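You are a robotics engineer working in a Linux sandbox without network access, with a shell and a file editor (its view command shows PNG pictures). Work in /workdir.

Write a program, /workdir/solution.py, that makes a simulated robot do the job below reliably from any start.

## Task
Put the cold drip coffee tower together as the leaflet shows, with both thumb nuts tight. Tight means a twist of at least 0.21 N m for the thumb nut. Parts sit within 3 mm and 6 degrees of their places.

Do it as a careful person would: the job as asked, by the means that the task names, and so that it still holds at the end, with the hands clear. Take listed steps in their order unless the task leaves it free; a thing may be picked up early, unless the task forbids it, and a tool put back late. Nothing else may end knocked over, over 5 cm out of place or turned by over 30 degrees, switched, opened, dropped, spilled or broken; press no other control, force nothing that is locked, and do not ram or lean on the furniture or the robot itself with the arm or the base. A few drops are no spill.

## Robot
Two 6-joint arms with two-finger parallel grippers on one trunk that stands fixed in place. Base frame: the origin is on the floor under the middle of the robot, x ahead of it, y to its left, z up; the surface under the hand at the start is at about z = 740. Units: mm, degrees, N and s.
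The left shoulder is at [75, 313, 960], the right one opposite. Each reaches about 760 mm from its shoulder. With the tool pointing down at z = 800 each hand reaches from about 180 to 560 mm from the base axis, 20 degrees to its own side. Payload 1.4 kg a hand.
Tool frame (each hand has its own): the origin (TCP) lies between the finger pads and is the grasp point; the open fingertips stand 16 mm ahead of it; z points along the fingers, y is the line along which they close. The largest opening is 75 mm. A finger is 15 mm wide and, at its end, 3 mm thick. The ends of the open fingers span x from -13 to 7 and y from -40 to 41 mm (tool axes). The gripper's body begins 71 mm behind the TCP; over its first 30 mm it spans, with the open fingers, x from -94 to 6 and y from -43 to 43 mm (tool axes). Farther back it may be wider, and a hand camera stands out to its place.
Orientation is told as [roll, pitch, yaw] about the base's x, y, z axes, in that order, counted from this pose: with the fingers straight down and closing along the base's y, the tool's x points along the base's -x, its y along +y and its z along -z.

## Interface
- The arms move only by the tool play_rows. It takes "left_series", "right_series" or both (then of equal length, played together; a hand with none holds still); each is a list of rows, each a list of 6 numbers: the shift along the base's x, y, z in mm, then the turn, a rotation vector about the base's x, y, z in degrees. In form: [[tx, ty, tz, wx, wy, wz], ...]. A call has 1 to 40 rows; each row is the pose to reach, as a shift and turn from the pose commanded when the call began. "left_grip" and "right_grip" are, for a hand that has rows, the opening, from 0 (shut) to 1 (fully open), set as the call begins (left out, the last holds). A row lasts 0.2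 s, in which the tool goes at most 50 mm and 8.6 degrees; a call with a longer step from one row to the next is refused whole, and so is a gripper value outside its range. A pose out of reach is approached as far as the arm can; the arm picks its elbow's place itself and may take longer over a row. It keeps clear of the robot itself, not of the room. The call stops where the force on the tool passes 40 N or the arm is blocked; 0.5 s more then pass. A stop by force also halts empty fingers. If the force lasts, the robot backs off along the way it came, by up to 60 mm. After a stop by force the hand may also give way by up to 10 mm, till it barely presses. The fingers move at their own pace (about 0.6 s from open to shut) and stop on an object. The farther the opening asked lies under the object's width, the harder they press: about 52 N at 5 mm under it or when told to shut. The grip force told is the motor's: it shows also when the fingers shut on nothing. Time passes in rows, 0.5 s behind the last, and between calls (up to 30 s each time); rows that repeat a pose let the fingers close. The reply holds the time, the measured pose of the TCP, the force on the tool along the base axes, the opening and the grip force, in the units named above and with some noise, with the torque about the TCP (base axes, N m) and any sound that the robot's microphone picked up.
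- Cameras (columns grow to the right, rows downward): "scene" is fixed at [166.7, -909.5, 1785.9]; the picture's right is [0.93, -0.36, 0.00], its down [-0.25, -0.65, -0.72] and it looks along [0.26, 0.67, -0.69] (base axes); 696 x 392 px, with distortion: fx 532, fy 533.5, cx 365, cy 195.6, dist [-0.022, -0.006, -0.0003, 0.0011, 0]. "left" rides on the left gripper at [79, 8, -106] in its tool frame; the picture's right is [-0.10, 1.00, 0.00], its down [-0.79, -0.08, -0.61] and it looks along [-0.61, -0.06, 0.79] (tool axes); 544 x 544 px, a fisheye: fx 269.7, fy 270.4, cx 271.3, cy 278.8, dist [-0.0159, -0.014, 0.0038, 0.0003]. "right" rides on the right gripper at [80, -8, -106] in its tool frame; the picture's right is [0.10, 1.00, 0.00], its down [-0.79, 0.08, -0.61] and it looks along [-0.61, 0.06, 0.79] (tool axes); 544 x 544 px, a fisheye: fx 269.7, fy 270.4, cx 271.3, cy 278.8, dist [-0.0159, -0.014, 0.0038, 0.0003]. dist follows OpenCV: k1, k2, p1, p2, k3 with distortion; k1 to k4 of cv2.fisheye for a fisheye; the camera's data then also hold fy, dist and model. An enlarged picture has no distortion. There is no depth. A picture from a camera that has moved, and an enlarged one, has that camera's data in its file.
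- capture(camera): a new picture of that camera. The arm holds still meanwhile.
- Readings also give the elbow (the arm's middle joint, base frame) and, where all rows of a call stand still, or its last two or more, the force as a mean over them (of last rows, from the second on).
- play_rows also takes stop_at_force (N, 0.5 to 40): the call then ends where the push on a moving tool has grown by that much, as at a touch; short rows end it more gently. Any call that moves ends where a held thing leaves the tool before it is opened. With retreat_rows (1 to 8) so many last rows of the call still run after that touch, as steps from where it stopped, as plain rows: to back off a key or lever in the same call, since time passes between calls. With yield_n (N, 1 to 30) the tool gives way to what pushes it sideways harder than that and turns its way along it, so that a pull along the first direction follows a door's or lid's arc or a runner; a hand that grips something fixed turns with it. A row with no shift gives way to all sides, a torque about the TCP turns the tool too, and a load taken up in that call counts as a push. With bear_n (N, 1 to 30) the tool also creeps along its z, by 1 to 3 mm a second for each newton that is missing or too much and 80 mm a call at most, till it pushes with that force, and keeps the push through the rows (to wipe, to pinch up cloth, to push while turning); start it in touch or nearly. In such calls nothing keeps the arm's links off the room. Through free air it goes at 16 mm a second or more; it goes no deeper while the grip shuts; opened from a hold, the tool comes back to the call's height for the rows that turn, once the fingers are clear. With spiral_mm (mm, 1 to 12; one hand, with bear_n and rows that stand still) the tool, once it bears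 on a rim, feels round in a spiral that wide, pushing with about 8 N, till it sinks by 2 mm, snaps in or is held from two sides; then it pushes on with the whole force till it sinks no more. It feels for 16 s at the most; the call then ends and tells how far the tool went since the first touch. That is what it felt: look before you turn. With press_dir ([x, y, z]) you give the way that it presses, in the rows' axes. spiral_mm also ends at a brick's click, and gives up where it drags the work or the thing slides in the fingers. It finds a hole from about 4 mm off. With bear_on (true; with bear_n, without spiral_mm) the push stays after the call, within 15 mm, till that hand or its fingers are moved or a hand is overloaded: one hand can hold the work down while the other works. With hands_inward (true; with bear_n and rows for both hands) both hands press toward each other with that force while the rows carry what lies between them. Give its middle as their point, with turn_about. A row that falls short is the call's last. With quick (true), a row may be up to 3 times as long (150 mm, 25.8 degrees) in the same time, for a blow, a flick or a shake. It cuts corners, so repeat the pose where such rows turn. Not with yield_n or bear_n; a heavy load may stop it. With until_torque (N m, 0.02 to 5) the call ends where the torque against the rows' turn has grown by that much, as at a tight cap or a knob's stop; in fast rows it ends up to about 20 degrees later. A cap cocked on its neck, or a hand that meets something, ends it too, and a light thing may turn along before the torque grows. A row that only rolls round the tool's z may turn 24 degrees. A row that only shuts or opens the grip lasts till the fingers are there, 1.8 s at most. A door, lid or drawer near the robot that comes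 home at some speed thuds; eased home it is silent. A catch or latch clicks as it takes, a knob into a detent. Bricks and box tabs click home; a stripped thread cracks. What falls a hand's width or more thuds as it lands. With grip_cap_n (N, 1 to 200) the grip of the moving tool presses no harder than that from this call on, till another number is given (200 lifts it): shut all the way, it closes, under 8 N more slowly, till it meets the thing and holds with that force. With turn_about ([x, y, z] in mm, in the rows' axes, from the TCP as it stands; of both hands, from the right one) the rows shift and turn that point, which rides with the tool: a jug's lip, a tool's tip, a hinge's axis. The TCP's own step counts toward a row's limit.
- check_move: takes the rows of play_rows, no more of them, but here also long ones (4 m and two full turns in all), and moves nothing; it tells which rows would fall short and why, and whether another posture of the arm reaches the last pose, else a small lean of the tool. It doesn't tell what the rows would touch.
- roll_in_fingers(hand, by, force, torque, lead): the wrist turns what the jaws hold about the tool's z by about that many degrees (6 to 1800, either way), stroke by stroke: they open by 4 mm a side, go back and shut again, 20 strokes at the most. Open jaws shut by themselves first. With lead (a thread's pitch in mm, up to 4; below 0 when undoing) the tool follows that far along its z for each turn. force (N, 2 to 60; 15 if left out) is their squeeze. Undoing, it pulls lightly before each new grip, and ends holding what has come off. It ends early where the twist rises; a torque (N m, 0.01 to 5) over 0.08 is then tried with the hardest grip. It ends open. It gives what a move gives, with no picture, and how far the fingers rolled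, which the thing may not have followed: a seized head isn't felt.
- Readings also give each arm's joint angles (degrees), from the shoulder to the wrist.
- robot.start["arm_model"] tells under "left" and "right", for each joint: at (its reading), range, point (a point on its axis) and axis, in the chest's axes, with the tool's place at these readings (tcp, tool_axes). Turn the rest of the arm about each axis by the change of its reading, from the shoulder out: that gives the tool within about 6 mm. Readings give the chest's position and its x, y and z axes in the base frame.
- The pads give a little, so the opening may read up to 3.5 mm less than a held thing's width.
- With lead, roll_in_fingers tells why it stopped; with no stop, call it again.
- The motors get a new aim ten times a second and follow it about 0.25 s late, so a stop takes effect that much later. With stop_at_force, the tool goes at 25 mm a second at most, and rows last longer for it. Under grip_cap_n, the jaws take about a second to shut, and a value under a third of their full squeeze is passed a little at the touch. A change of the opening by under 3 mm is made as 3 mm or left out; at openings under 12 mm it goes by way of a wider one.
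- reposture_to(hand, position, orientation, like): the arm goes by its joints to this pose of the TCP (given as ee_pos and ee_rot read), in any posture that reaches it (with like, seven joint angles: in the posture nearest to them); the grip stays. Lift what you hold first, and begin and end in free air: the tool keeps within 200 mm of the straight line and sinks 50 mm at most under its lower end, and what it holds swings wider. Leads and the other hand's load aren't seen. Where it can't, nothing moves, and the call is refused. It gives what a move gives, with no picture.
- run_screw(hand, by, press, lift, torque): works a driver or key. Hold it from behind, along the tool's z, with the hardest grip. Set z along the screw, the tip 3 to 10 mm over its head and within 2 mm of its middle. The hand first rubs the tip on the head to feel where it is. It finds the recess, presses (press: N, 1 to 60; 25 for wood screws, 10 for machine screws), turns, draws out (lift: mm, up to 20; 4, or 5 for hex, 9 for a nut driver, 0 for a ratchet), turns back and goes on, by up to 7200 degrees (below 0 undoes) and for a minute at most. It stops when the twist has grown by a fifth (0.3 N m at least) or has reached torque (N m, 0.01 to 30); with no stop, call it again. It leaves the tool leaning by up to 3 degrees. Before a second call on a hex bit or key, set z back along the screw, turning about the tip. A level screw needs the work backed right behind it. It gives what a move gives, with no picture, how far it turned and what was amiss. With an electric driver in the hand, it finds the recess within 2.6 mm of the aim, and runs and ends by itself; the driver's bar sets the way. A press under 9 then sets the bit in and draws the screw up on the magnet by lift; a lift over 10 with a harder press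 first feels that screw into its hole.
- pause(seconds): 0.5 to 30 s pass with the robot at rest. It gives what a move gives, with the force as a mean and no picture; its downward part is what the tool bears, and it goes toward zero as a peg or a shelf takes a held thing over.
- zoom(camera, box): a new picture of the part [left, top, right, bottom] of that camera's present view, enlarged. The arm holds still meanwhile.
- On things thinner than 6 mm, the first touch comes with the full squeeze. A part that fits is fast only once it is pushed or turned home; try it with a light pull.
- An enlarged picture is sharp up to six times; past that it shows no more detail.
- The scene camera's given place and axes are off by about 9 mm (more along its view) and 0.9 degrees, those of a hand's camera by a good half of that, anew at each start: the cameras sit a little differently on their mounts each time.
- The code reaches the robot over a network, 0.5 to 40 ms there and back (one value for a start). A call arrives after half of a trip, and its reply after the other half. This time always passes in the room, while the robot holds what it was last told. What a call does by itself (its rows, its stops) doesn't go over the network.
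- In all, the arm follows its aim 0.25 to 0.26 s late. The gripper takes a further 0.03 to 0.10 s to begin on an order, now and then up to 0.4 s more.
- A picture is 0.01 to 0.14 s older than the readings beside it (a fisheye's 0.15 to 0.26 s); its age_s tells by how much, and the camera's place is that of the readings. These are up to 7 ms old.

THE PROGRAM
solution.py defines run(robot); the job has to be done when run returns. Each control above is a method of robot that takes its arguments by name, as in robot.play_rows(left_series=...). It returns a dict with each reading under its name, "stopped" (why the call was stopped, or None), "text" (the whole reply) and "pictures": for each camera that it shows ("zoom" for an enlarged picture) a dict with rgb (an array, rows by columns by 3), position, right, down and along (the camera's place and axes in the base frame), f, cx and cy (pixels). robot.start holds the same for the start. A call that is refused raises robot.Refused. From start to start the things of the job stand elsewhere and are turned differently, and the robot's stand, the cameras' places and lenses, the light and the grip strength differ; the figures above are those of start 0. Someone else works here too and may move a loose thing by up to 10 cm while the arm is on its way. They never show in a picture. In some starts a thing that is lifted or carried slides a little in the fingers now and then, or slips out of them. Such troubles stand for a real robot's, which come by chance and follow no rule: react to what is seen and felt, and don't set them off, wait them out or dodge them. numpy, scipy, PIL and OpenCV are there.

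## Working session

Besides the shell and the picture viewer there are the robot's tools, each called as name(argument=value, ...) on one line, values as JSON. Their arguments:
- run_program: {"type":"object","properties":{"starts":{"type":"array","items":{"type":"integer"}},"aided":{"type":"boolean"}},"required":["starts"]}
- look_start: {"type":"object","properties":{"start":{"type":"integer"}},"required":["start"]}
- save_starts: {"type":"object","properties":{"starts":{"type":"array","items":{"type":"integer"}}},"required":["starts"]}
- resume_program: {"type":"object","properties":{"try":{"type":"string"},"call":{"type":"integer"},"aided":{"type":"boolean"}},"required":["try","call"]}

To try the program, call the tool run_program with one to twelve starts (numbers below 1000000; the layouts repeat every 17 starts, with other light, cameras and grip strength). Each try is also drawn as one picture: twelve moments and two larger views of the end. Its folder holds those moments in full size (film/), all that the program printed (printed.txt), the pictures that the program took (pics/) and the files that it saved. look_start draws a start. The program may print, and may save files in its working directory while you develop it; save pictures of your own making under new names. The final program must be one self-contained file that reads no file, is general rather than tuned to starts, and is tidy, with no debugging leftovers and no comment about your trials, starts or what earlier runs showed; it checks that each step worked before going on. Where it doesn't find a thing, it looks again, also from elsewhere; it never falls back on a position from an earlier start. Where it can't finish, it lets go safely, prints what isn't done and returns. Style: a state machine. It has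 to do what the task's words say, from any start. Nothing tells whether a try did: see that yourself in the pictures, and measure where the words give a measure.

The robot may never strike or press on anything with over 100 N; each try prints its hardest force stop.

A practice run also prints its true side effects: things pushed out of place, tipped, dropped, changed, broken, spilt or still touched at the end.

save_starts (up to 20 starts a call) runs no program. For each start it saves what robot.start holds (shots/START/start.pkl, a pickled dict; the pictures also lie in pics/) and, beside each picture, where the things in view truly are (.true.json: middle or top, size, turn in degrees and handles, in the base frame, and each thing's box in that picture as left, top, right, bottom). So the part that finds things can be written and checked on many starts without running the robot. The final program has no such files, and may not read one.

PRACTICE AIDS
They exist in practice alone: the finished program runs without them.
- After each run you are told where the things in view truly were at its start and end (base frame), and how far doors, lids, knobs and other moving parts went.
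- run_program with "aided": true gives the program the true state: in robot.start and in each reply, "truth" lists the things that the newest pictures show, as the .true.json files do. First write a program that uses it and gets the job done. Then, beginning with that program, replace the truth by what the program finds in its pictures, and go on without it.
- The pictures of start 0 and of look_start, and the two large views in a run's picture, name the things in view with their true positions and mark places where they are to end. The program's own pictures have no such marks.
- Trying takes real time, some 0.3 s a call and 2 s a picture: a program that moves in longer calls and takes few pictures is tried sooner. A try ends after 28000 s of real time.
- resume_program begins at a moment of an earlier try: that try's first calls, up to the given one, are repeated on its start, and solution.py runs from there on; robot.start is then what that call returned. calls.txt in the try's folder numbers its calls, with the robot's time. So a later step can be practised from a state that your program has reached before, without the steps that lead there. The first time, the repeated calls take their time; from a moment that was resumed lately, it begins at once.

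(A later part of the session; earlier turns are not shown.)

```bash
cd /workdir && cat src/40_arm.py src/50_room.py
```

```text
# ----------------------------------------------------------------------------------------------
# The arms. Their joints are: yaw, shoulder, elbow, wrist pitch, wrist lean and roll.
# ----------------------------------------------------------------------------------------------

SHOULDER_OUT, UPPER_ARM, FOREARM, ELBOW_BEND, WRIST_LINK = 20.0, 264.0, 252.25, 13.755, 74.0
WRIST_TO_TOOL = np.array([44.0, 0.0, 166.33])
JOINT_LOW = np.array([-140, -80, ELBOW_BEND + 10, -86, -84, -114])
JOINT_HIGH = np.array([140, 112, 168, 87, 84, 114])
MOST_LAG = 60.0

# What may be wrong in an arm's readings, and by about how much.
OFFSET, PLAY, SAG, STAND, MOUNT = (slice(0, 6), slice(6, 12), slice(12, 15), slice(15, 18),
                                   slice(18, 24))
ERROR_SPREAD = np.array([1.2, 1.2, 1.5, 3, 1.5, 2] + [0.04] * 6 + [0.4] * 3 + [7, 7, 3]
                        + [4, 4, 4, 0.6, 0.6, 0.6])
USUAL_ERRORS = np.eye(len(ERROR_SPREAD))[PLAY.start] * -0.13


class Setback(Exception):
    """Something has not gone as planned, and the job has to take stock."""


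def hinge(angle, axis):
    """Rotation matrices about the x, y or z axis (0, 1, 2)."""
    result = np.zeros(np.shape(angle) + (3, 3))
    i, j = (axis + 1) % 3, (axis + 2) % 3
    cos, sin = np.cos(np.radians(angle)), np.sin(np.radians(angle))
    result[..., axis, axis], result[..., i, i], result[..., j, j] = 1, cos, cos
    result[..., i, j], result[..., j, i] = -sin, sin
    return result


def links(joints, stand):
    """Shoulder, elbow, forearm's end and wrist, and the axes of the last link."""
    yaw, shoulder, elbow, pitch = np.moveaxis(joints[..., :4], -1, 0)
    plane = hinge(yaw, 2)
    points = [stand + SHOULDER_OUT * plane[..., 0]]
    for length, angle in ((UPPER_ARM, shoulder), (FOREARM, shoulder + elbow - ELBOW_BEND),
                          (WRIST_LINK, shoulder + elbow + pitch)):
        axes = plane @ hinge(angle, 1)
        points.append(points[-1] + length * axes[..., 2])
    return points, axes


def tool_pose(joints, stand):
    points, axes = links(joints, stand)
    axes = axes @ hinge(joints[..., 4], 0) @ hinge(joints[..., 5], 2)
    return pose(axes, points[-1] + axes @ WRIST_TO_TOOL)


def joints_for(tool, stand):
    """The joints that give a pose. Out of reach, the elbow is straight and past its limit."""
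    wrist = apply(tool, -WRIST_TO_TOOL) - stand
    yaw = heading(wrist)
    axes = hinge(-yaw, 2) @ tool[..., :3, :3]
    slope = np.arctan2(axes[..., 0, 2], axes[..., 2, 2]) % (2 * np.pi)
    out = np.hypot(wrist[..., 0], wrist[..., 1]) - SHOULDER_OUT - WRIST_LINK * np.sin(slope)
    up = wrist[..., 2] - WRIST_LINK * np.cos(slope)
    cos = np.clip((out ** 2 + up ** 2 - UPPER_ARM ** 2 - FOREARM ** 2) / (2 * UPPER_ARM * FOREARM),
                  -1, 1)
    bend = np.arccos(cos)
    shoulder = np.arctan2(out, up) - np.arctan2(FOREARM * np.sin(bend), UPPER_ARM + FOREARM * cos)
    bend = bend + np.radians(ELBOW_BEND)
    lean = -np.arcsin(np.clip(axes[..., 1, 2], -1, 1))
    roll = np.arctan2(axes[..., 1, 0], axes[..., 1, 1])
    return np.degrees(np.stack([np.radians(yaw), shoulder, bend, slope - shoulder - bend, lean,
                                roll], -1))


def joint_room(joints):
    return np.minimum(joints - JOINT_LOW, JOINT_HIGH - joints).min(-1)


def facing(course, pitch, lean=0.0):
    """The hand's axes: from fingers down, pitched forward, leant aside and turned to a course."""
    return hinge(course, 2) @ hinge(-pitch, 1) @ hinge(lean, 0) @ np.diag([-1.0, 1.0, -1.0])


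class Arm:
    """One arm. Poses are where the tool truly is; the readings are corrected by self.errors."""

    def __init__(self, robot, name):
        self.robot, self.name, self.side = robot, name, 1 if name == "left" else -1
        self.stand = np.array([60.0, 300.0 * self.side, 960.0])
        self.errors = USUAL_ERRORS.copy()
        self.joints, self.slack = None, np.zeros(6)
        self.held, self.twin, self.squeezing = None, None, False
        self.claims = []  # poses that the hand is about to pass, for the other arm to keep clear of
        self.read(robot.start)
        self.aim = self.reading
        self.mount = inverse(self.reading) @ Picture(robot.start["pictures"][name]).told

    def note(self, reading):
        """Keeps a reading of the tool's pose, and which way each joint took up its play last."""
        joints = joints_for(reading, self.stand)
        if self.joints is not None:
            self.slack = np.clip(self.slack + (joints - self.joints) / 0.15, -1, 1)
        self.reading, self.joints = reading, joints

    def read(self, reply):
        roll, pitch, yaw = reply[self.name + "_ee_rot"]
        self.note(pose(facing(yaw, -pitch, roll), reply[self.name + "_ee_pos"]))
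        self.opening = reply[self.name + "_opening"]
        self.force, self.moment = (np.array(reply[self.name + key]) for key in ("_force", "_moment"))
        self.stopped = reply.get("stopped") or f"{self.name} hand out of reach" in reply["text"]
        return reply

    def joint_errors(self, joints, slack, errors):
        points, _ = links(joints, np.zeros(3))
        levers = np.stack([norm((points[3] - p)[..., :2]) for p in points[:3]], -1)
        sag = errors[..., SAG] * (levers / [300, 250, 74] - 1)
        return errors[..., OFFSET] + errors[..., PLAY] * slack + sag @ np.eye(6)[1:4]

    def true_pose(self, joints, slack=0.0, errors=None):
        errors = self.errors if errors is None else errors
        return tool_pose(joints + self.joint_errors(joints, slack, errors),
                         self.stand + errors[..., STAND])

    def true_mount(self, errors=None):
        return nudged(self.mount, (self.errors if errors is None else errors)[..., MOUNT])

    def solve(self, tool, slack=0.0):
        """The joint readings at which the tool truly has this pose."""
        joints = joints_for(tool, self.stand + self.errors[STAND])
        return joints - self.joint_errors(joints, slack, self.errors)

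    @property
    def tool(self):
        return self.true_pose(self.joints, self.slack)

    @property
    def lag(self):
        """How far the command lies beyond the tool: the soft joints' answer to a load or a touch."""
        return difference(self.aim, self.reading)

    @property
    def has_hold(self):
        return -7 < self.opening - self.held.grip.width < 6

    def play(self, aims, opening=None, **options):
        """Commands these poses, one a row. Tells whether the call ran to its end.

        A stop is a setback unless the options ask for one.
        """
        if opening is not None:
            options[self.name + "_grip"] = float(np.clip(opening / FULL_OPENING, 0, 1))
            self.squeezing = opening == 0
        for done in range(0, len(aims), 40):
            rows = difference(aims[done:done + 40], self.aim).round(3)
            self.read(self.robot.play_rows(**{self.name + "_series": rows.tolist()}, **options))
            self.aim = self.reading if self.stopped else nudged(self.aim, rows[-1])
            if self.held and not self.has_hold:
                raise Setback(f"the {self.held.shape.name} has slipped out of the fingers")
            if self.stopped and "until_torque" in options:
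                return False
            if self.stopped:
                raise Setback(f"the {self.name} hand was stopped")
            if norm(self.lag[:3]) > MOST_LAG:
                raise Setback(f"the {self.name} hand is held back")
        return True

    def may_play(self, aims):
        rows = difference(aims[::len(aims) // 41 + 1], self.aim).round(3).tolist()
        return "fall short" not in self.robot.check_move(**{self.name + "_series": rows})["text"]

    def follow(self, path, pace=1.0, lag=None, **options):
        return self.play(self.aims_along(path, pace, lag), **options)

    def aims_along(self, path, pace=1.0, lag=None):
        """The rows for a dense run of joint readings, keeping the lag or changing it to lag."""
        path = np.vstack([self.joints, path])
        poses = tool_pose(path, self.stand)
        lags = np.hstack([np.tile(self.lag[:3], (len(path), 1)),
                          poses[:, :3, :3] @ (self.lag[3:] @ self.reading[:3, :3])])
        if lag is not None:
            lags += np.linspace(0, 1, len(path))[:, None] * (lag - lags)
        poses = nudged(poses, lags)
        steps = difference(poses[1:], poses[:-1])
        cost = np.max([norm(steps[:, :3]) / 42, norm(steps[:, 3:]) / 7.5,
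                       np.abs(np.diff(path, axis=0)).max(1) / 9], 0)
        done = np.r_[0, np.cumsum(cost + 1e-6)] / pace
        count = int(done[-1] + 3) if done[-1] > 0.5 else 1
        speed = np.minimum(np.minimum(np.arange(count) + 1, count - np.arange(count)), 3)
        times = np.r_[np.cumsum(speed), speed.sum()] * done[-1] / speed.sum()
        at = np.interp(times, done, np.arange(len(path)))
        before = np.minimum(at.astype(int), len(path) - 2)
        return nudged(poses[before], steps[before] * (at - before)[:, None])

    def line(self, goal, start=None):
        """The joint readings along a straight way."""
        start = self.tool if start is None else start
        step = difference(goal, start)
        count = int(max(norm(step[:3]) / 8, norm(step[3:]) / 3)) + 1
        poses = blend(start, goal, np.arange(1, count + 1) / count)
        moved = self.solve(poses) - self.solve(start)
        return self.solve(poses, np.clip(self.slack + moved / 0.15, -1, 1))

    def slide(self, goal, pace=0.5, **options):
        return self.follow(self.line(goal), pace, **options)

    def settle(self, goal, tolerance=0.8, tries=4):
        """Makes up for what the soft joints leave of a move; height counts less."""
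        for _ in range(tries):
            miss = difference(goal, self.tool)
            if norm(miss * [1, 1, 0.3, 1, 1, 1]) < tolerance:
                break
            self.slide(goal)

    def grip(self, opening, **options):
        self.play(np.array([self.aim] * 2), opening, **options)


class Calibration:
    """Learns the arms' errors from sightings of the tower's base and of the own fingers."""

    def __init__(self, arms):
        self.arms, self.sightings, self.stations, self.ties = arms, [], [], []

    def new_station(self, base, tie):
        """The base may have come to stand somewhere else, about tie mm from its last station."""
        station = np.r_[base[:2, 3], heading(base[:3, 0])]
        if self.stations:
            station[2] = self.stations[-1][2] + wrapped(station[2] - self.stations[-1][2])
        self.stations.append(station)
        self.ties.append(tie * np.array([1, 1, 0.6]))

    def base(self):
        return self.on_table(self.stations[-1])

    @staticmethod
    def on_table(station):
        return pose(hinge(station[..., 2], 2), station * [1, 1, 0] + UP * TABLE)

    def add(self, view, shape, fit):
        floor = ([0.4, 0.4, 0.6], 0.15) if shape is BASE else ([0.15, 0.15, 0.7], [3, 3, 1])
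        axes = np.kron(np.eye(2), view.camera[:3, :3])
        noise = axes.T @ scatter(fit, within(*floor, view.camera[:3, :3])) @ axes
        self.sightings.append((view.arm, view.joints, view.slack, shape.middle,
                               len(self.stations) - 1 if shape is BASE else None,
                               view.to_camera @ fit.pose, np.linalg.inv(np.linalg.cholesky(noise))))
        self.solve()
        view.locate()

    def solve(self):
        size, count = len(ERROR_SPREAD), len(self.stations)
        state = np.concatenate([arm.errors for arm in self.arms] + self.stations)
        usual = np.concatenate([USUAL_ERRORS] * 2 + self.stations[:1] + [np.zeros(3)] * (count - 1))
        spread = np.concatenate([ERROR_SPREAD] * 2 + self.ties)
        changes = np.eye(len(state))
        changes[2 * size:, 2 * size:] -= np.eye(3 * count, k=-3)
        for round_ in range(5 if len(self.sightings) < 10 else 3):
            miss = (changes @ state - usual) / spread
            weight = np.where(np.arange(len(state)) < 2 * size, 1, 1 / (1 + miss ** 2 / 4))
            effect = changes.T / spread
            firmness, pull = weight * effect @ effect.T, -(weight * effect) @ miss
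            for arm, joints, slack, middle, station, seen, whiten in self.sightings:
                own = np.r_[self.arms.index(arm) * size + np.arange(size),
                            [] if station is None else 2 * size + 3 * station + np.arange(3)].astype(int)
                trials = state[own] + 0.01 * np.eye(len(own) + 1, len(own), -1)
                expected = inverse(arm.true_mount(trials))
                if station is not None:
                    expected = (expected @ inverse(arm.true_pose(joints, slack, trials))
                                @ self.on_table(trials[:, size:]))
                miss = difference(expected, seen, middle) @ whiten.T
                effect = (miss[1:] - miss[0]) / 0.01
                weight = 1 / (1 + miss[0] @ miss[0] / 25) if round_ else 1.0
                firmness[np.ix_(own, own)] += weight * effect @ effect.T
                pull[own] -= weight * effect @ miss[0]
            state = state + np.linalg.solve(firmness, pull)
        for i, arm in enumerate(self.arms):
            arm.errors = state[i * size:][:size]
        self.stations = list(state[2 * size:].reshape(-1, 3))
# ----------------------------------------------------------------------------------------------
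# What stands where, and ways for the arms that keep clear of it.
# ----------------------------------------------------------------------------------------------

LINK_RADIUS, BETWEEN_ARMS = 42.0, 22.0
STAND_FRONT, STAND_TOP, STAND_BOTTOM = 152.0, 892.0, 825.0
BACK_OF_TABLE = 690.0  # the leaflet stands behind this, leaning back


class Thing:
    def __init__(self, shape, place=None):
        self.shape, self.pose = shape, place
        self.lost, self.fitted = place is None, False
        self.in_hand = self.in_tower = self.grip = None
        self.failed_grips = []

    @property
    def middle(self):
        return apply(self.pose, self.shape.middle)

    @property
    def tilt(self):
        return angle_between(self.pose[:3, 2], UP)


def segment_distance(points, start, end):
    """From each of the points to each of the segments: an array of segments by points."""
    way, length = unit(end - start), norm(end - start)[:, None]
    along = way @ points.T - dot(way, start)[:, None]
    square = dot(points, points) - 2 * start @ points.T + dot(start, start)[:, None]
    past = along - np.clip(along, 0, length)
    return np.sqrt(np.maximum(square - along ** 2 + past ** 2, 0))


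class Room:
    def __init__(self, arms):
        self.arms, self.base, self.boards = arms, Thing(BASE), []
        self.things = [self.base] + [Thing(shape) for shape in PARTS]
        self.random = np.random.default_rng(0)
        arms[0].twin, arms[1].twin = arms[::-1]

    def standing(self, skip=()):
        """The things to keep clear of. The base counts even while its place is in doubt."""
        return [thing for thing in self.things if thing.in_hand is None and thing not in skip
                and thing.pose is not None and (thing is self.base or not thing.lost)]

    def loose(self, shape):
        return [thing for thing in self.things if thing.shape is shape and not thing.fitted]

    def move_tower(self, place):
        self.base.pose = place
        for thing in self.things:
            if thing.fitted:
                thing.pose = place @ thing.in_tower

    @property
    def tower_top(self):
        return max(thing.pose[2, 3] + thing.shape.height for thing in self.things
                   if thing.fitted or thing is self.base)

    def floor(self, points, margin=3.0):
        """The height of the table or of a board under each point."""
        height = np.full(points.shape[:-1], TABLE)
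        for board in self.boards:
            own = (points - board[:3, 3]) @ board[:3, :3]
            on = np.all(np.abs(own[..., :2]) < BOARD.boxes[0][1][:2] + margin, -1)
            height[on] = TABLE + BOARD_THICKNESS
        return height

    def surface(self, points):
        """The height of what a loose thing would rest on at each point."""
        on_base = np.all(np.abs(apply(inverse(self.base.pose), points)[:, :2])
                         < BASE.boxes[0][1][:2], -1)
        return np.where(on_base, TABLE + PLATE, self.floor(points))

    def free_table(self, skip, keep_free=()):
        """For each point of the map, how far the bare table is free around it."""
        points = grid(MAP_X, MAP_Y, [TABLE])
        free = (self.floor(points, 0) == TABLE).reshape(len(MAP_X), len(MAP_Y)).astype(np.uint8)
        outlines = [apply(thing.pose, thing.shape.skin) for thing in self.standing(skip)]
        for outline in outlines + list(keep_free):
            cells = (outline[:, 1::-1] - [MAP_Y[0], MAP_X[0]]) / MAP_STEP
            cv2.fillConvexPoly(free, cv2.convexHull(cells.round().astype(np.int32)), 0)
        outside, inside = (cv2.distanceTransform(m, cv2.DIST_L2, 3) for m in (free, 1 - free))
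        return (outside - inside).ravel() * MAP_STEP

    def tip_height(self, tool, grip):
        """How far the fingertips stay above the table and the boards while they shut."""
        half = max(grip.opening, grip.width) / 2 + 3
        tips = apply(tool, grid([-5, 6], spaced(-half, half, 12), [FINGER_TIP]))
        return (tips[:, 2] - self.floor(tips)).min()


def bones(joints, stand):
    points, axes = links(joints, stand)
    return [*zip(points, points[1:]), (points[3], points[3] + 70 * axes[..., 0])]


def true_bones(arm, joints):
    return bones(joints + arm.errors[OFFSET], arm.stand + arm.errors[STAND])


def arm_balls(arm, tool):
    """Balls, as rows of centre and radius, that outline an arm with its hand at this pose."""
    limbs = true_bones(arm, arm.solve(tool)) + [apply(tool, [[-44, 0, -166], [-44, 0, -60]])]
    points = np.vstack([np.linspace(*ends, 9) for ends in limbs])
    corners = apply(tool, hand_corners(arm.opening, arm.held))
    return np.vstack([np.insert(points, 3, LINK_RADIUS, 1), np.insert(corners, 3, 0, 1)])


def hand_corners(opening, load):
    """Points, in the tool's axes, that outline a hand and what it holds."""
    return np.vstack(hand_pieces(round(opening))
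                     + ([apply(load.in_hand, load.shape.skin[::3])] if load else []))


def between_arms(arm, tool):
    """How near an arm with its hand at this pose comes to the other one."""
    own, other = arm_balls(arm, tool), arm_balls(arm.twin, arm.twin.tool)
    return (norm(own[:, None, :3] - other[:, :3]) - own[:, 3:] - other[:, 3]).min()


def depth(points):
    """How far back the points are, counted along the table to a wall that leans like the leaflet."""
    return points[..., 0] - 0.65 * (points[..., 2] - TABLE)


def from_stand(points):
    """How far points are from the beam that carries the arms."""
    x, z = points[..., 0], points[..., 2]
    return np.hypot((x - STAND_FRONT).clip(0), np.maximum(z - STAND_TOP, STAND_BOTTOM - z).clip(0))


class Space:
    """The room as one arm meets it, with its fingers so far open and with what it holds."""

    WEIGHTS = np.array([8, 8, 6, 4, 3, 2.0])

    def __init__(self, room, arm, opening, skip=(), alone=False):
        self.room, self.arm, self.load = room, arm, None if arm.held in skip else arm.held
        self.corners = hand_corners(opening, self.load)
        self.planes, self.firsts = hand_planes(round(opening))
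        self.corners = self.corners[self.corners[:, 2] < 0] if skip else self.corners
        self.wall = max([BACK_OF_TABLE] + [depth(thing.middle) + thing.shape.radius + 30
                                           for thing in skip])
        other = arm.twin
        balls = np.vstack([np.r_[other.stand, LINK_RADIUS][None]]
                          + [arm_balls(other, tool) + [0, 0, 0, BETWEEN_ARMS]
                             for tool in ([] if alone else [other.tool, *other.claims])])
        self.points = np.vstack([balls[:, :3]] + [apply(thing.pose, thing.shape.skin)
                                                  for thing in room.standing(skip)])
        self.radii = np.pad(balls[:, 3], (0, len(self.points) - len(balls)))
        self.sparse = np.r_[:len(balls), len(balls):len(self.points):3]

    def from_body(self, joints):
        """What is left of the distance that the robot keeps between a hand and itself."""
        stand = self.arm.stand
        corners, limbs = apply(tool_pose(joints, stand), self.corners), bones(joints, stand)
        upper_arm = np.linspace(*limbs[0], 6, axis=1)
        return np.min([from_stand(corners).min(1) - 22, corners[..., 0].min(1) - 70,
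                       norm(corners[:, :, None] - upper_arm[:, None]).min((1, 2)) - 60]
                      + [from_stand(end) - LINK_RADIUS for _, end in limbs[1:]], 0)

    def gaps(self, joints):
        """For each row of joints, how near arm, hand and load come to anything (40 at most)."""
        tools, points, radii = self.arm.true_pose(joints), self.points, self.radii
        corners = apply(tools, self.corners)
        gaps = (corners[..., 2] - self.room.floor(corners)).min(1).clip(None, 40)
        gaps = np.min([gaps, self.from_body(joints), self.wall - depth(corners).max(1)], 0)
        for start, end in true_bones(self.arm, joints):
            away = segment_distance(points[self.sparse], start, end) - radii[self.sparse] - LINK_RADIUS
            gaps = np.minimum(gaps, away.min(1))
        for i, tool in enumerate(tools):
            near = norm(points - apply(tool, [-10, 0, -70])) < (235 if self.load else 190) + radii
            if gaps[i] > -5 and near.any():
                own = apply(inverse(tool), points[near])
                away = np.maximum.reduceat(self.planes[:, :3] @ own.T + self.planes[:, 3:],
                                           self.firsts).min(0)
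                if self.load:
                    in_load = apply(inverse(self.load.in_hand), own)
                    away = np.minimum(away, self.load.shape.distance(in_load))
                gaps[i] = min(gaps[i], (away - radii[near]).min())
        return gaps

    def length(self, a, b):
        return norm((a - b) * self.WEIGHTS)

    def leg(self, a, b):
        return np.linspace(a, b, int(self.length(a, b) / 12) + 2)[1:]

    def stops_near(self, joints, round_):
        """Places to try on the way: at first up and back from here, later anywhere nearby."""
        random, tool = self.room.random, self.arm.true_pose(joints)
        if round_ == 0:
            stops = self.arm.solve(np.array([raised(drawn_back(tool, back), up) for back, up in
                                             grid([0, 25, 60], [0, 30, 80, 150, 230])[1:]]))
        else:
            stops = joints + random.normal(0, 1, (12, 6)) * random.uniform(15, 130) / self.WEIGHTS
        return stops[(joint_room(stops) > min(10, joint_room(joints))) & (stops[:, 2] > min(55, joints[2]))]

    def route(self, goal):
        """A dense run of joint readings from the arm's place to the goal, or None."""
        ends = apply(self.arm.true_pose(np.array([self.arm.joints, goal])), self.corners)
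        self.wall = max(self.wall, depth(ends).max() + 18)
        for margin, rounds in ((16, 5), (10, 10), (5, 30)):
            path = self.search(goal, margin, rounds)
            if path is not None:
                return path
        return None

    def search(self, goal, margin, rounds):
        """Grows two trees of free legs, one from each end, till a free leg joins them."""
        ends = np.array([self.arm.joints, goal])
        at_ends = self.gaps(ends)

        def clear(rows):
            wanted = np.min([gap - 1.5 + 0.06 * self.length(rows, end)
                             for gap, end in zip(at_ends, ends)], 0)
            return self.gaps(rows) >= np.minimum(wanted, margin)

        def free(a, b):
            return all(clear(self.leg(a, b)[::-step]).all() for step in (12, 4, 1))

        def shortened(way):
            if len(way) == 1:
                return []
            reach = next(i for i in range(len(way) - 1, 0, -1) if i == 1 or free(way[0], way[i]))
            return [self.leg(way[0], way[reach])] + shortened(way[reach:])

        if free(*ends):
            return self.leg(*ends)
        trees, tried = ([[ends[0]]], [[ends[1]]]), set()
        for round_ in range(rounds):
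            for tree in trees:
                way = tree[self.room.random.integers(len(tree))]
                stops = self.stops_near(way[-1], round_)
                tree += [way + [stop] for stop in stops if free(way[-1], stop)]
            wholes = {(i, j): np.array(a + b[::-1]) for i, a in enumerate(trees[0])
                      for j, b in enumerate(trees[1]) if (i, j) not in tried}
            for i, j in sorted(wholes, key=lambda k: self.length(wholes[k][1:], wholes[k][:-1]).sum())[:30]:
                tried.add((i, j))
                if free(trees[0][i][-1], trees[1][j][-1]):
                    return np.vstack(shortened(wholes[i, j]))
        return None
```

```bash
cd /workdir && cat src/55_grips.py src/60_eyes.py
```

```text
# ----------------------------------------------------------------------------------------------
# Grips, and choosing one that suits both the place where a thing is and where it is to go.
# ----------------------------------------------------------------------------------------------

Grip = namedtuple("Grip", "name pose width opening retreat cost")
Goal = namedtuple("Goal", "pose lift arms grips cost then", defaults=(40.0, None, None, 0.0, None))
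Move = namedtuple("Move", "cost arm grip take put goal")
HOOK_OPENING = 34.0


def grip_at(shape, point, course, pitch, width, cost, ahead=10.0, spare=22.0):
    """A grip with the shape's point between the pads, so far ahead of the tool's origin.

    Its retreat is the shift, in the tool's axes, that takes the open fingers clear of the thing.
    """
    tool = pose(facing(course, pitch), point) @ shift(0, 0, -ahead)
    x, y, z = apply(inverse(tool), shape.skin).T
    between = (x > -25) & (x < 10) & (np.abs(y) < width / 2 + 1)
    return Grip((pitch, ahead, width), tool, width, min(width + spare, FULL_OPENING),
                UP * (z[between].min() - FINGER_TIP - 6), cost)


def grip_in_hole(course, pitch):
    """The fingertips spread in the middle hole of a shelf."""
    axes = facing(course, pitch)
    corners = np.array([[6, 0, FINGER_TIP], [-5, 0, FINGER_TIP]]) @ axes.T
    forward = hinge(course, 2)[:, 0]
    tool = pose(axes, -corners[0] + UP * 2.5
                + forward * np.interp(pitch, [0, 20, 45, 60], [-9, -4.5, 1.5, 6]))
    return Grip((course, pitch), tool, 29.0, 13.0, axes.T @ UP * 22, ((pitch - 17) / 14) ** 2)


def hook(course, pitch, roll):
    """The hand lies on its side, and its lower finger dips into the middle hole of a shelf."""
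    axes = facing(course, pitch) @ hinge(roll, 2)
    corners = grid([-5, 6], np.array([-1, 1]) * (HOOK_OPENING / 2 + 3), [FINGER_TIP]) @ axes.T
    tool = pose(axes, -corners[corners[:, 2].argmin()] + UP * 3.5 - 4 * hinge(course, 2)[:, 0])
    return Grip((pitch, roll), tool, HOOK_OPENING, HOOK_OPENING, axes.T @ UP * 20, pitch / 5)


def grips_across(shape, height, width, pitches, best, ahead=10.0, cost=0.0):
    """Grips across a round thing, without those in which it would touch the hand's body."""
    grips = [grip_at(shape, UP * height, 0, pitch, width, cost + min(abs(pitch - best) / 30, 2), ahead)
             for pitch in pitches]
    return [grip for grip in grips if apply(inverse(grip.pose), shape.skin)[:, 2].min() > -41
            or shape is SLEEVE]


GRIPS = {
    SLEEVE: (grips_across(SLEEVE, 68, 20, range(0, 81, 8), 56, 3)
             + grips_across(SLEEVE, 68, 20, np.r_[-120:-50:15, 40:121:10], 56, 11, 1.5)),
    CARAFE: (grips_across(CARAFE, 46, 56, range(-30, 61, 10), 30, 5)
             + grips_across(CARAFE, 32, 56, np.r_[-120:-40:15, 60:226:15], 30, 4)),
    CUP: (grips_across(CUP, 42, 52, range(-30, 111, 10), 35, 5)
          + grips_across(CUP, 38, 52, np.r_[-120:-40:15, 120:226:15], 35, 5)),
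    TANK: (grips_across(TANK, 56, 56, range(-30, 101, 10), 45, 5)
           + grips_across(TANK, 40, 56, np.r_[-120:-40:15, 105:226:15], 45, 6)),
    SIEVE: (grips_across(SIEVE, 42, 14, range(-30, 61, 10), 30, 9)
            + grips_across(SIEVE, 40, 14, np.r_[-135:-40:15, 45:136:15], 30, 13, 1.0)),
    LID: (grips_across(LID, 24, 18, range(-20, 71, 10), 45)
          + grips_across(LID, 9.5, 57.5, range(-165, 181, 15), 30, 11, 2.0)),
    NUT: (grips_across(NUT, 11, 27.5, range(-30, 61, 15), 15)
          + grips_across(NUT, 9, 27.5, range(75, 316, 15), 15, 12)),
    SHELF: [grip_in_hole(*row) for row in grid(range(0, 180, 15), [12, 22, 32, 38, 42, 46])],
}

# The tilts at which a thing may be set down on its way, what that costs, and how it then rests.
RESTS = {
    SLEEVE: [(90, 1, 90), (0, 6, 0)],
    CARAFE: [(0, 0, 0), (15, 3, 0), (90, 3, 90), (105, 5, 90)],
    CUP: [(0, 0, 0), (70, 2, 70), (102, 5, 70)],
    TANK: [(0, 0, 0), (90, 3, 90)],
    SIEVE: [(0, 0, 0), (30, 3, 0), (109, 3, 109)],
    LID: [(0, 0, 0), (35, 3, 0), (70, 5, 0), (145, 3, 145)],
    NUT: [(0, 0, 0), (15, 2, 0), (90, 3, 90), (105, 5, 90)],
    SHELF: [(0, 0, 0)],
}


@lru_cache(maxsize=None)
def turns_of(shape):
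    """The turns that leave a shape as it is."""
    turns = spin(np.arange(0, 360, 10 if shape.round else 180))
    if shape is SLEEVE:
        return np.vstack([turns, turns @ nudged(np.eye(4), [0, 0, 0, 180, 0, 0], shape.middle)])
    return turns


def looking(tool, grip):
    """The pose from which the hand has a last look before it takes this grip."""
    return raised(drawn_back(tool @ shift(grip.retreat), 10), 15)


def lying(shape, spot, course, tilt):
    """The pose of a shape that rests on the table with its middle over the spot."""
    axes = hinge(course, 2) @ hinge(tilt, 1)
    return pose(axes, spot - axes @ shape.middle * [1, 1, 0] - UP * (shape.skin @ axes[2]).min())


def strain(joints):
    """Grows as the joints come near the ends of their ranges."""
    room = np.minimum(joints - JOINT_LOW, JOINT_HIGH - joints)
    crooked = ((joints[..., 4] / 70) ** 2 + (joints[..., 5] / 130) ** 2
               + (np.maximum(85 - joints[..., 2], 0) / 30) ** 2)
    return np.where(room.min(-1) > 1, (6 / (room.clip(0) + 3)).sum(-1) + crooked, np.inf)


class Planner:
    SETTING_DOWN = 12.0

    def __init__(self, room):
        self.room = room

    def way_to(self, arm, thing, grip, goal, space):
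        """The cheapest pose of the hand for a grip on the thing at a goal, and its cost."""
        tools = goal.pose @ turns_of(thing.shape) @ grip.pose
        lowest = apply(tools, np.vstack(hand_pieces(round(grip.opening))))[..., 2].min(1)
        tools = tools[(lowest > TABLE - 0.6) & (np.abs(tools[:, 2, 1]) < 0.4) & (tools[:, 2, 2] < 0.1)]
        tools = tools[joint_room(arm.solve(tools)) > 1] if len(tools) else tools
        if len(tools) == 0:
            return np.inf, None
        ways = np.stack([tools, tools @ shift(grip.retreat * 0.7), looking(tools, grip)]
                        + [raised(tools, goal.lift * share) for share in (0.33, 0.66, 1)], 1)
        joints = arm.solve(ways)
        costs, best = strain(joints).max(1), (np.inf, None)
        for i in np.argsort(costs):
            if costs[i] + 1 >= best[0]:
                break
            gap = min(3 * self.room.tip_height(tools[i], grip) + 4, 12)
            for opening, rows in ((grip.opening, joints[i, :3]), (grip.width, joints[i, 3:])):
                gap = min(gap, space(arm, opening).gaps(rows).min()) if gap > 2 else gap
            if gap > 2 and costs[i] + 12 / gap < best[0]:
                best = costs[i] + 12 / gap, tools[i]
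        return best

    def holds(self, thing, goal):
        """For each arm and grip that can have the thing at the goal, its cost and the hand's pose."""
        @lru_cache(maxsize=None)
        def space(arm, opening):
            return Space(self.room, arm, opening, [thing], alone=True)

        found = {}
        for arm in goal.arms or self.room.arms:
            across = max(0, -arm.side * goal.pose[1, 3]) / 100
            for grip in goal.grips or GRIPS[thing.shape]:
                cost, tool = self.way_to(arm, thing, grip, goal, space)
                if tool is not None:
                    cost += grip.cost / 2 + across + 2 * thing.failed_grips.count((arm, grip.name))
                    found[arm, grip.name] = cost, tool, grip
        return found

    @staticmethod
    def best_move(takes, ends):
        """The cheapest move with one of these holds to one of the ends: goals with their holds."""
        moves = [Move(cost + holds[key][0] + goal.cost + norm((take - holds[key][1])[:3, 3]) / 400,
                      key[0], grip, take, holds[key][1], goal)
                 for key, (cost, take, grip) in takes.items() for goal, holds in ends if key in holds]
        return min(moves, key=first, default=None)

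    def rests(self, thing, keep_free=()):
        """Goals on the bare table, around the tower and clear of the points in keep_free."""
        points, shape = grid(MAP_X, MAP_Y, [TABLE]), thing.shape
        free = self.room.free_table([thing], keep_free) - shape.radius
        goals = []
        for x, y in ((340, 270), (340, -270), (450, 0), (400, 400), (400, -400)):
            away = norm(points - [x, y, TABLE]) + 1.5 * (75 - free).clip(0)
            i = np.where((free > 22) & (points[:, 0] > 290), away, np.inf).argmin()
            for tilt, cost, then in RESTS[shape] if free[i] > 22 else []:
                courses = np.arange(0, 360, 30) if tilt else [0] if shape.round else range(0, 180, 30)
                goals += [Goal(lying(shape, points[i], course, tilt), cost=cost + self.SETTING_DOWN,
                               then=lying(shape, points[i], course, then)) for course in courses]
        return goals

    def straight(self, thing, goals):
        """The cheapest move that brings the thing to one of the goals in one grip, or None."""
        return self.best_move(self.holds(thing, Goal(thing.pose)),
                              [(goal, self.holds(thing, goal)) for goal in goals])

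    def by_rests(self, thing, goals):
        """The first move of the cheapest way on which the thing is set down and gripped anew."""
        ends = [(goal, self.holds(thing, goal)) for goal in goals]
        takes, rests = self.holds(thing, Goal(thing.pose)), []
        for goal in self.rests(thing) if takes else []:
            holds = self.holds(thing, goal)
            same = np.allclose(goal.pose, goal.then)
            rests.append((goal, holds, holds if same else self.holds(thing, Goal(goal.then))))
        onward = []
        for _ in range(3):
            moves = [self.best_move(leaving, ends + onward) for _, _, leaving in rests]
            onward = [(goal._replace(cost=goal.cost + move.cost), holds)
                      for (goal, holds, _), move in zip(rests, moves) if move]
        return self.best_move(takes, onward)

    def drag(self, thing):
        """The cheapest move that pulls a shelf toward an arm, as far as the way is free, or None."""
        room, moves = self.room, []
        arm = min(room.arms, key=lambda arm: norm(arm.stand - thing.middle))
        outward = unit((thing.middle - arm.stand) * [1, 1, 0])
        passed = thing.middle - outward * np.arange(25, 100, 5)[:, None]
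        others = np.vstack([apply(other.pose, other.shape.skin) for other in room.standing([thing])])
        free = ((norm((passed[:, None] - others)[..., :2]).min(1) > 40)
                & (room.floor(passed, 10) < thing.middle[2] - 1))
        goal = Goal(shift(passed[max(np.cumprod(free).sum() - 1, 0)] - thing.middle) @ thing.pose)
        space = Space(room, arm, HOOK_OPENING, [thing], alone=True)
        for pitch, roll in grid(range(34, 67, 3), [-88, 88, -75, 75]):
            grip = hook(heading(outward @ thing.pose[:3, :3]), pitch, roll)
            take, put = thing.pose @ grip.pose, goal.pose @ grip.pose
            joints = arm.solve(np.array([looking(take, grip), take @ shift(grip.retreat), take, put]))
            if joint_room(joints).min() > 1 and space.gaps(joints).min() > 4:
                moves.append(Move(strain(joints).max() + grip.cost, arm, grip, take, put, goal))
        return min(moves, key=first, default=None)

    def carry_on(self, arm, goals):
        """The cheapest move that brings what the hand holds, as it holds it, to one of the goals."""
        thing = arm.held
        grip = thing.grip._replace(pose=inverse(thing.in_hand))
        goals = [goal._replace(arms=[arm], grips=[grip]) for goal in goals
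                 if arm in (goal.arms or [arm])]
        return self.best_move({(arm, grip.name): (0, arm.tool, grip)},
                              [(goal, self.holds(thing, goal)) for goal in goals])
# ----------------------------------------------------------------------------------------------
# Looking: keeps the room's things and the arms' errors up to date.
# ----------------------------------------------------------------------------------------------

PLAIN_FIT = 0.45  # the quality below which a fit is not believed
TILE = 130


def centred(thing):
    """A held thing's pose in the hand; the flat pads bring a round one's axis into their middle."""
    if not thing.shape.round:
        return thing.in_hand
    axis, grip = thing.in_hand[:3, 2], UP * inverse(thing.in_hand)[2, 3]
    step = np.r_[-apply(thing.in_hand, grip) * EY, turn_vector(turn_onto(axis, axis * [1, 0, 1]))]
    return nudged(thing.in_hand, step, grip)


class Eyes:
    def __init__(self, room):
        self.room, self.base, self.calibration = room, room.base, Calibration(room.arms)
        self.frame = BASE  # the base with the sleeves and shelves that are on it
        self.pushed = 500.0  # how far the base may have been moved since it was last seen

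    def others(self, thing):
        """Shapes and poses of all that may stand in front of the thing."""
        held = [(arm.held, arm.tool @ arm.held.in_hand) for arm in self.room.arms if arm.held]
        standing = [(other, other.pose) for other in self.room.standing()
                    if not (thing is self.base and other.fitted and other.shape in (SLEEVE, SHELF))]
        return [(other.shape, place) for other, place in standing + held if other is not thing]

    def sight_fingers(self, view):
        shape = finger_shape(view.opening)
        for side in (1, -1):
            view.enlarge(apply(view.tool, shape.skin[shape.skin[:, 1] * side > 0]), 16)
        steps = grid(spaced(-9, 9, 1), spaced(-9, 9, 1), spaced(-8, 8, 2)) @ view.camera[:3, :3].T
        places, support = view.match(shape, view.tool, np.hstack([steps, 0 * steps]), 0.7)
        fit = view.fit(shape, places[support.argmax()], (2.5, 1.5, 1, 0.7), view.tool,
                       within(8, 0.3))
        log('fingers', view.arm.name, fit.quality, difference(fit.pose, view.tool))
        if fit.quality > 0.6:
            self.calibration.add(view, shape, fit)
        return fit.quality > 0.6

    @staticmethod
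    def view_of_table(arm, points):
        """A view with enlarged tiles wherever it shows some of the points."""
        view = View(arm)
        pixels = view.pixels(points)
        tiles, counts = np.unique(pixels[view.whole.shows(pixels)] // TILE, axis=0, return_counts=True)
        for tile in tiles[counts > 6]:
            view.enlarge_box(*(tile * TILE - 4), *(tile * TILE + TILE + 4))
        return view

    def search(self, views, near=None):
        """Looks in the views for the boards and the parts whose places are not known."""
        room = self.room
        known = [(thing.shape, thing.pose) for thing in room.standing() if thing.shape is not PEG]
        for view in views:
            view.locate()
        if len(room.boards) < 2 and near is None:
            search = Search(views, room.floor, known + [(BOARD, board) for board in room.boards])
            room.boards += [place for _, place in search.find(BOARD, 2 - len(room.boards))]
        search = Search(views, room.surface, known)
        for shape in dict.fromkeys(PARTS):
            lost = [thing for thing in room.loose(shape) if thing.lost]
            for thing, (merit, place) in zip(lost, search.find(shape, len(lost), near) if lost else []):
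                if shape in (SLEEVE, SHELF) and place[2, 2] < 0:
                    place = nudged(place, np.r_[0, 0, 0, 180 * place[:3, 0]], shape.middle)
                if shape is SLEEVE and thing.pose is None and place[2, 2] > 0.9:
                    room.things.append(Thing(PEG, place))
                thing.pose, thing.lost = place, False
                log('found', shape.name, merit, thing.middle, thing.tilt, heading(place[:3, 2]))

    def base_by_colour(self, finder):
        """Fits of the bare base, for a view whose direction may be some degrees off."""
        view, leans = finder.view, grid([0], [0], [0], spaced(-6, 6, 0.6), spaced(-6, 6, 0.6), [0])
        for seeds in finder.patches(BASE, None):
            for guess in finder.guesses(BASE, seeds, resting_ways(BASE, False)):
                fit = view.fit(BASE, guess, (16, 10, 6), guess, within([40, 40, 15], [2.5, 2.5, 10]))
                places, support = view.match(BASE, fit.pose, leans, 1.0, UP * PLATE)
                yield view.fit(BASE, places[support.argmax()], (6, 4, 3, 2))

    def tower_by_edges(self, view):
        """Fits of the tower all around its last place."""
        last, guesses, fits = self.base.pose, [], []
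        steps = grid(*[spaced(-18, 18, 4)] * 2, [0], [0], [0], spaced(-6, 6, 3))
        for step in grid(*[spaced(-120, 120, 40)] * 2, [0], [0], [0], spaced(-90, 75, 15)):
            if norm(step[:2]) < 130:
                places, support = view.match(self.frame, nudged(last, step), steps, 1.6)
                guesses.append((support.max(), places[support.argmax()]))
        for guess in distinct(BASE, [place for _, place in sorted(guesses, key=first)[::-1]], 10, 8):
            self.room.move_tower(guess)
            view.in_front = self.others(self.base)
            fits.append(view.fit(self.frame, guess, (8, 6, 4, 3, 2), guess, within([9, 9, 4], [1, 1, 4])))
        self.room.move_tower(last)
        return fits

    def search_base(self, view):
        """Looks for the lost base in a view. Tells whether it is there."""
        finder = Finder(view, self.room.floor, [])
        built = any(thing.fitted for thing in self.room.things)
        best = max(self.tower_by_edges(view) if built else self.base_by_colour(finder),
                   key=lambda fit: finder.merit(BASE, fit), default=None)
        log('search base', view.arm.name, best and finder.merit(BASE, best))
        if best is None or finder.merit(BASE, best) < 0.85 * GOOD_FIT:
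            return False
        if built:
            self.room.move_tower(best.pose)
            view.in_front = self.others(self.base)
        self.enlarge_base(view, best.pose)
        self.learn_from_base(view, view.fit(self.frame, best.pose, (3, 2, 1.2, 1)))
        return True

    @staticmethod
    def enlarge_base(view, place):
        view.enlarge(apply(place, BASE.skin[BASE.skin[:, 2] < PLATE + 8]))
        for x in (-ROD_X, ROD_X):
            view.enlarge(apply(place, [[x, 0, ROD_TOP + 6], [x, 0, ROD_TOP - 70]]), 14)

    def lose_base(self):
        self.base.lost, self.pushed = True, 500.0

    def learn_from_base(self, view, fit):
        base, calibration = self.base, self.calibration
        base.pose, base.lost = fit.pose if base.pose is None else base.pose, False
        fit = fit._replace(pose=nearest_turn(BASE, fit.pose, base.pose))
        if self.pushed:
            calibration.new_station(fit.pose, self.pushed)
        self.pushed = 0.0
        calibration.add(view, BASE, fit)
        self.room.move_tower(calibration.base())
        log('base', view.arm.name, fit.quality, fit.in_sight, calibration.stations[-1],
            difference(view.camera @ calibration.sightings[-1][5], base.pose, UP * ROD_TOP))

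    def view_of_tower(self, arm):
        """A view whose place is worked out from the tower that it shows."""
        view, base = View(arm), self.base
        fit = self.refit_near(view, base, 5, 0.5)
        if fit.quality < PLAIN_FIT + 0.08:
            fit = max(fit, self.refit_near(view, base, 13, 1), key=lambda fit: fit.quality)
        log('tower', arm.name, fit.quality, fit.in_sight, difference(fit.pose, base.pose, UP * 200))
        if fit.quality < PLAIN_FIT - 0.03:
            self.lose_base()
            raise Setback("the tower is not where it was")
        if norm(difference(fit.pose, base.pose, BASE.middle)[[0, 1, 5]]) > 6:
            self.pushed = 10.0
        seen = view.to_camera @ fit.pose
        self.learn_from_base(view, fit)
        weight = trust(BASE, view, fit)
        left = difference(view.camera @ seen, base.pose, BASE.middle)
        step = np.linalg.solve(weight + within(1.2, 0.3), weight @ left)
        view.locate(base.pose @ inverse(nudged(base.pose, step, BASE.middle)))
        return view

    def refit(self, view, thing, expected, known, steps=None, about=None):
        """Fits a thing near where it is expected, starting also from the best of these steps."""
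        shape = self.frame if thing is self.base else thing.shape
        view.in_front, starts = self.others(thing), [expected]

        def merit(fit):
            off = difference(nearest_turn(shape, fit.pose, expected), expected, shape.middle)
            return fit.quality - 0.03 * np.log1p(off @ known @ off)

        if steps is not None:
            places, support = view.match(shape, expected, steps, 1.0, about)
            starts += distinct(shape, places[np.argsort(-support)[:80]], 3.5, 5)
            fits = [view.fit(shape, start, (4, 2.5, 1.5), expected, known) for start in starts]
            starts = distinct(shape, [fit.pose for fit in sorted(fits, key=merit)[::-1]], 1, 3)
        if thing is self.base:
            self.enlarge_base(view, starts[0])
        else:
            view.enlarge(apply(starts[0], shape.skin), 8)
        return max((view.fit(shape, start, (2.5, 1.5, 1, 0.7), expected, known)
                    for start in starts + [expected] * (steps is not None)), key=merit)

    def refit_near(self, view, thing, doubt, lean):
        """Fits a thing that is within about doubt mm and lean degrees of its last known pose."""
        shape, steps = thing.shape, None
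        if doubt > 2:
            steps = grid(*[spaced(-doubt, doubt, 1.6)] * 2, spaced(-doubt, doubt, 5), [0], [0],
                         [0] if shape.round else np.linspace(-1, 1, 5) * doubt * 40 / shape.radius)
            steps[:, :3] = steps[:, :3] @ turn_onto(UP, unit(thing.middle - view.eye)).T
        return self.refit(view, thing, thing.pose, within(doubt, [lean, lean, max(lean, doubt / 2)]), steps)

    def measure(self, views, thing, doubt, lean):
        return fused(thing.shape, views, [self.refit_near(view, thing, doubt, lean) for view in views])

    def measure_over(self, views, thing, seat, height):
        """Fits a thing that should be on its seat, but may have stuck up to so high over it."""
        seat = nearest_turn(thing.shape, seat, thing.pose)
        steps = grid(*[[-1.7, 0, 1.7]] * 2, spaced(-2, height + 4, 2), [0], [0], [0])
        known = within([2.5, 2.5, height / 2 + 3], [3, 3, 2])
        fits = [self.refit(view, thing, seat, known, steps) for view in views]
        log('over', [f.quality for f in fits], [f.in_sight for f in fits],
            *[difference(f.pose, seat)[:5] for f in fits])
        return fused(thing.shape, views, fits)

    def fit_held(self, view, holder, slide, swing):
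        """Fits what the hand of the view `holder` holds, which may have slid and swung so far."""
        thing, axes = holder.arm.held, holder.tool[:3, :3]
        aside = 0.4 if view is holder and thing.shape.round else 2.0
        steps = grid(spaced(-slide, slide, 1.7), [0] if aside < 1 else [-1.7, 0, 1.7],
                     spaced(-slide, slide, 1.7), [0], spaced(-swing, swing, max(90 / thing.shape.radius, swing / 12)), [0])
        known = within([slide / 2 + 1, aside, slide / 2 + 1], [aside, swing / 2 + 1, aside], axes)
        return self.refit(view, thing, holder.tool @ centred(thing), known,
                          steps @ np.kron(np.eye(2), axes.T), inverse(thing.in_hand)[:3, 3])

    def measure_held(self, views, settled):
        """Finds how the first view's hand holds its thing. Tells whether that could be seen."""
        tool, thing = views[0].tool, views[0].arm.held
        fits = []
        for view in views:
            tried = []
            enough = PLAIN_FIT + (0.05 if fits and fits[0].quality > PLAIN_FIT + 0.2 else 0.15)
            for slide, swing in [(1.7, 2), (7, 10), (13, 24)][0 if settled else 1:]:
                if all(fit.quality < enough for fit in tried):
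                    tried.append(self.fit_held(view, views[0], slide, swing))
            fits.append(max(tried, key=lambda fit: fit.quality))
        fit, expected = fused(thing.shape, views, fits), tool @ thing.in_hand
        log('held', [f.quality for f in fits], [f.in_sight for f in fits], difference(fit.pose, expected)[:5],
            *[difference(f.pose, fit.pose)[:3] for f in fits], views[0].opening)
        if fit.quality > PLAIN_FIT:
            thing.in_hand = inverse(tool) @ nearest_turn(thing.shape, fit.pose, expected)
        return fit.quality > PLAIN_FIT
```

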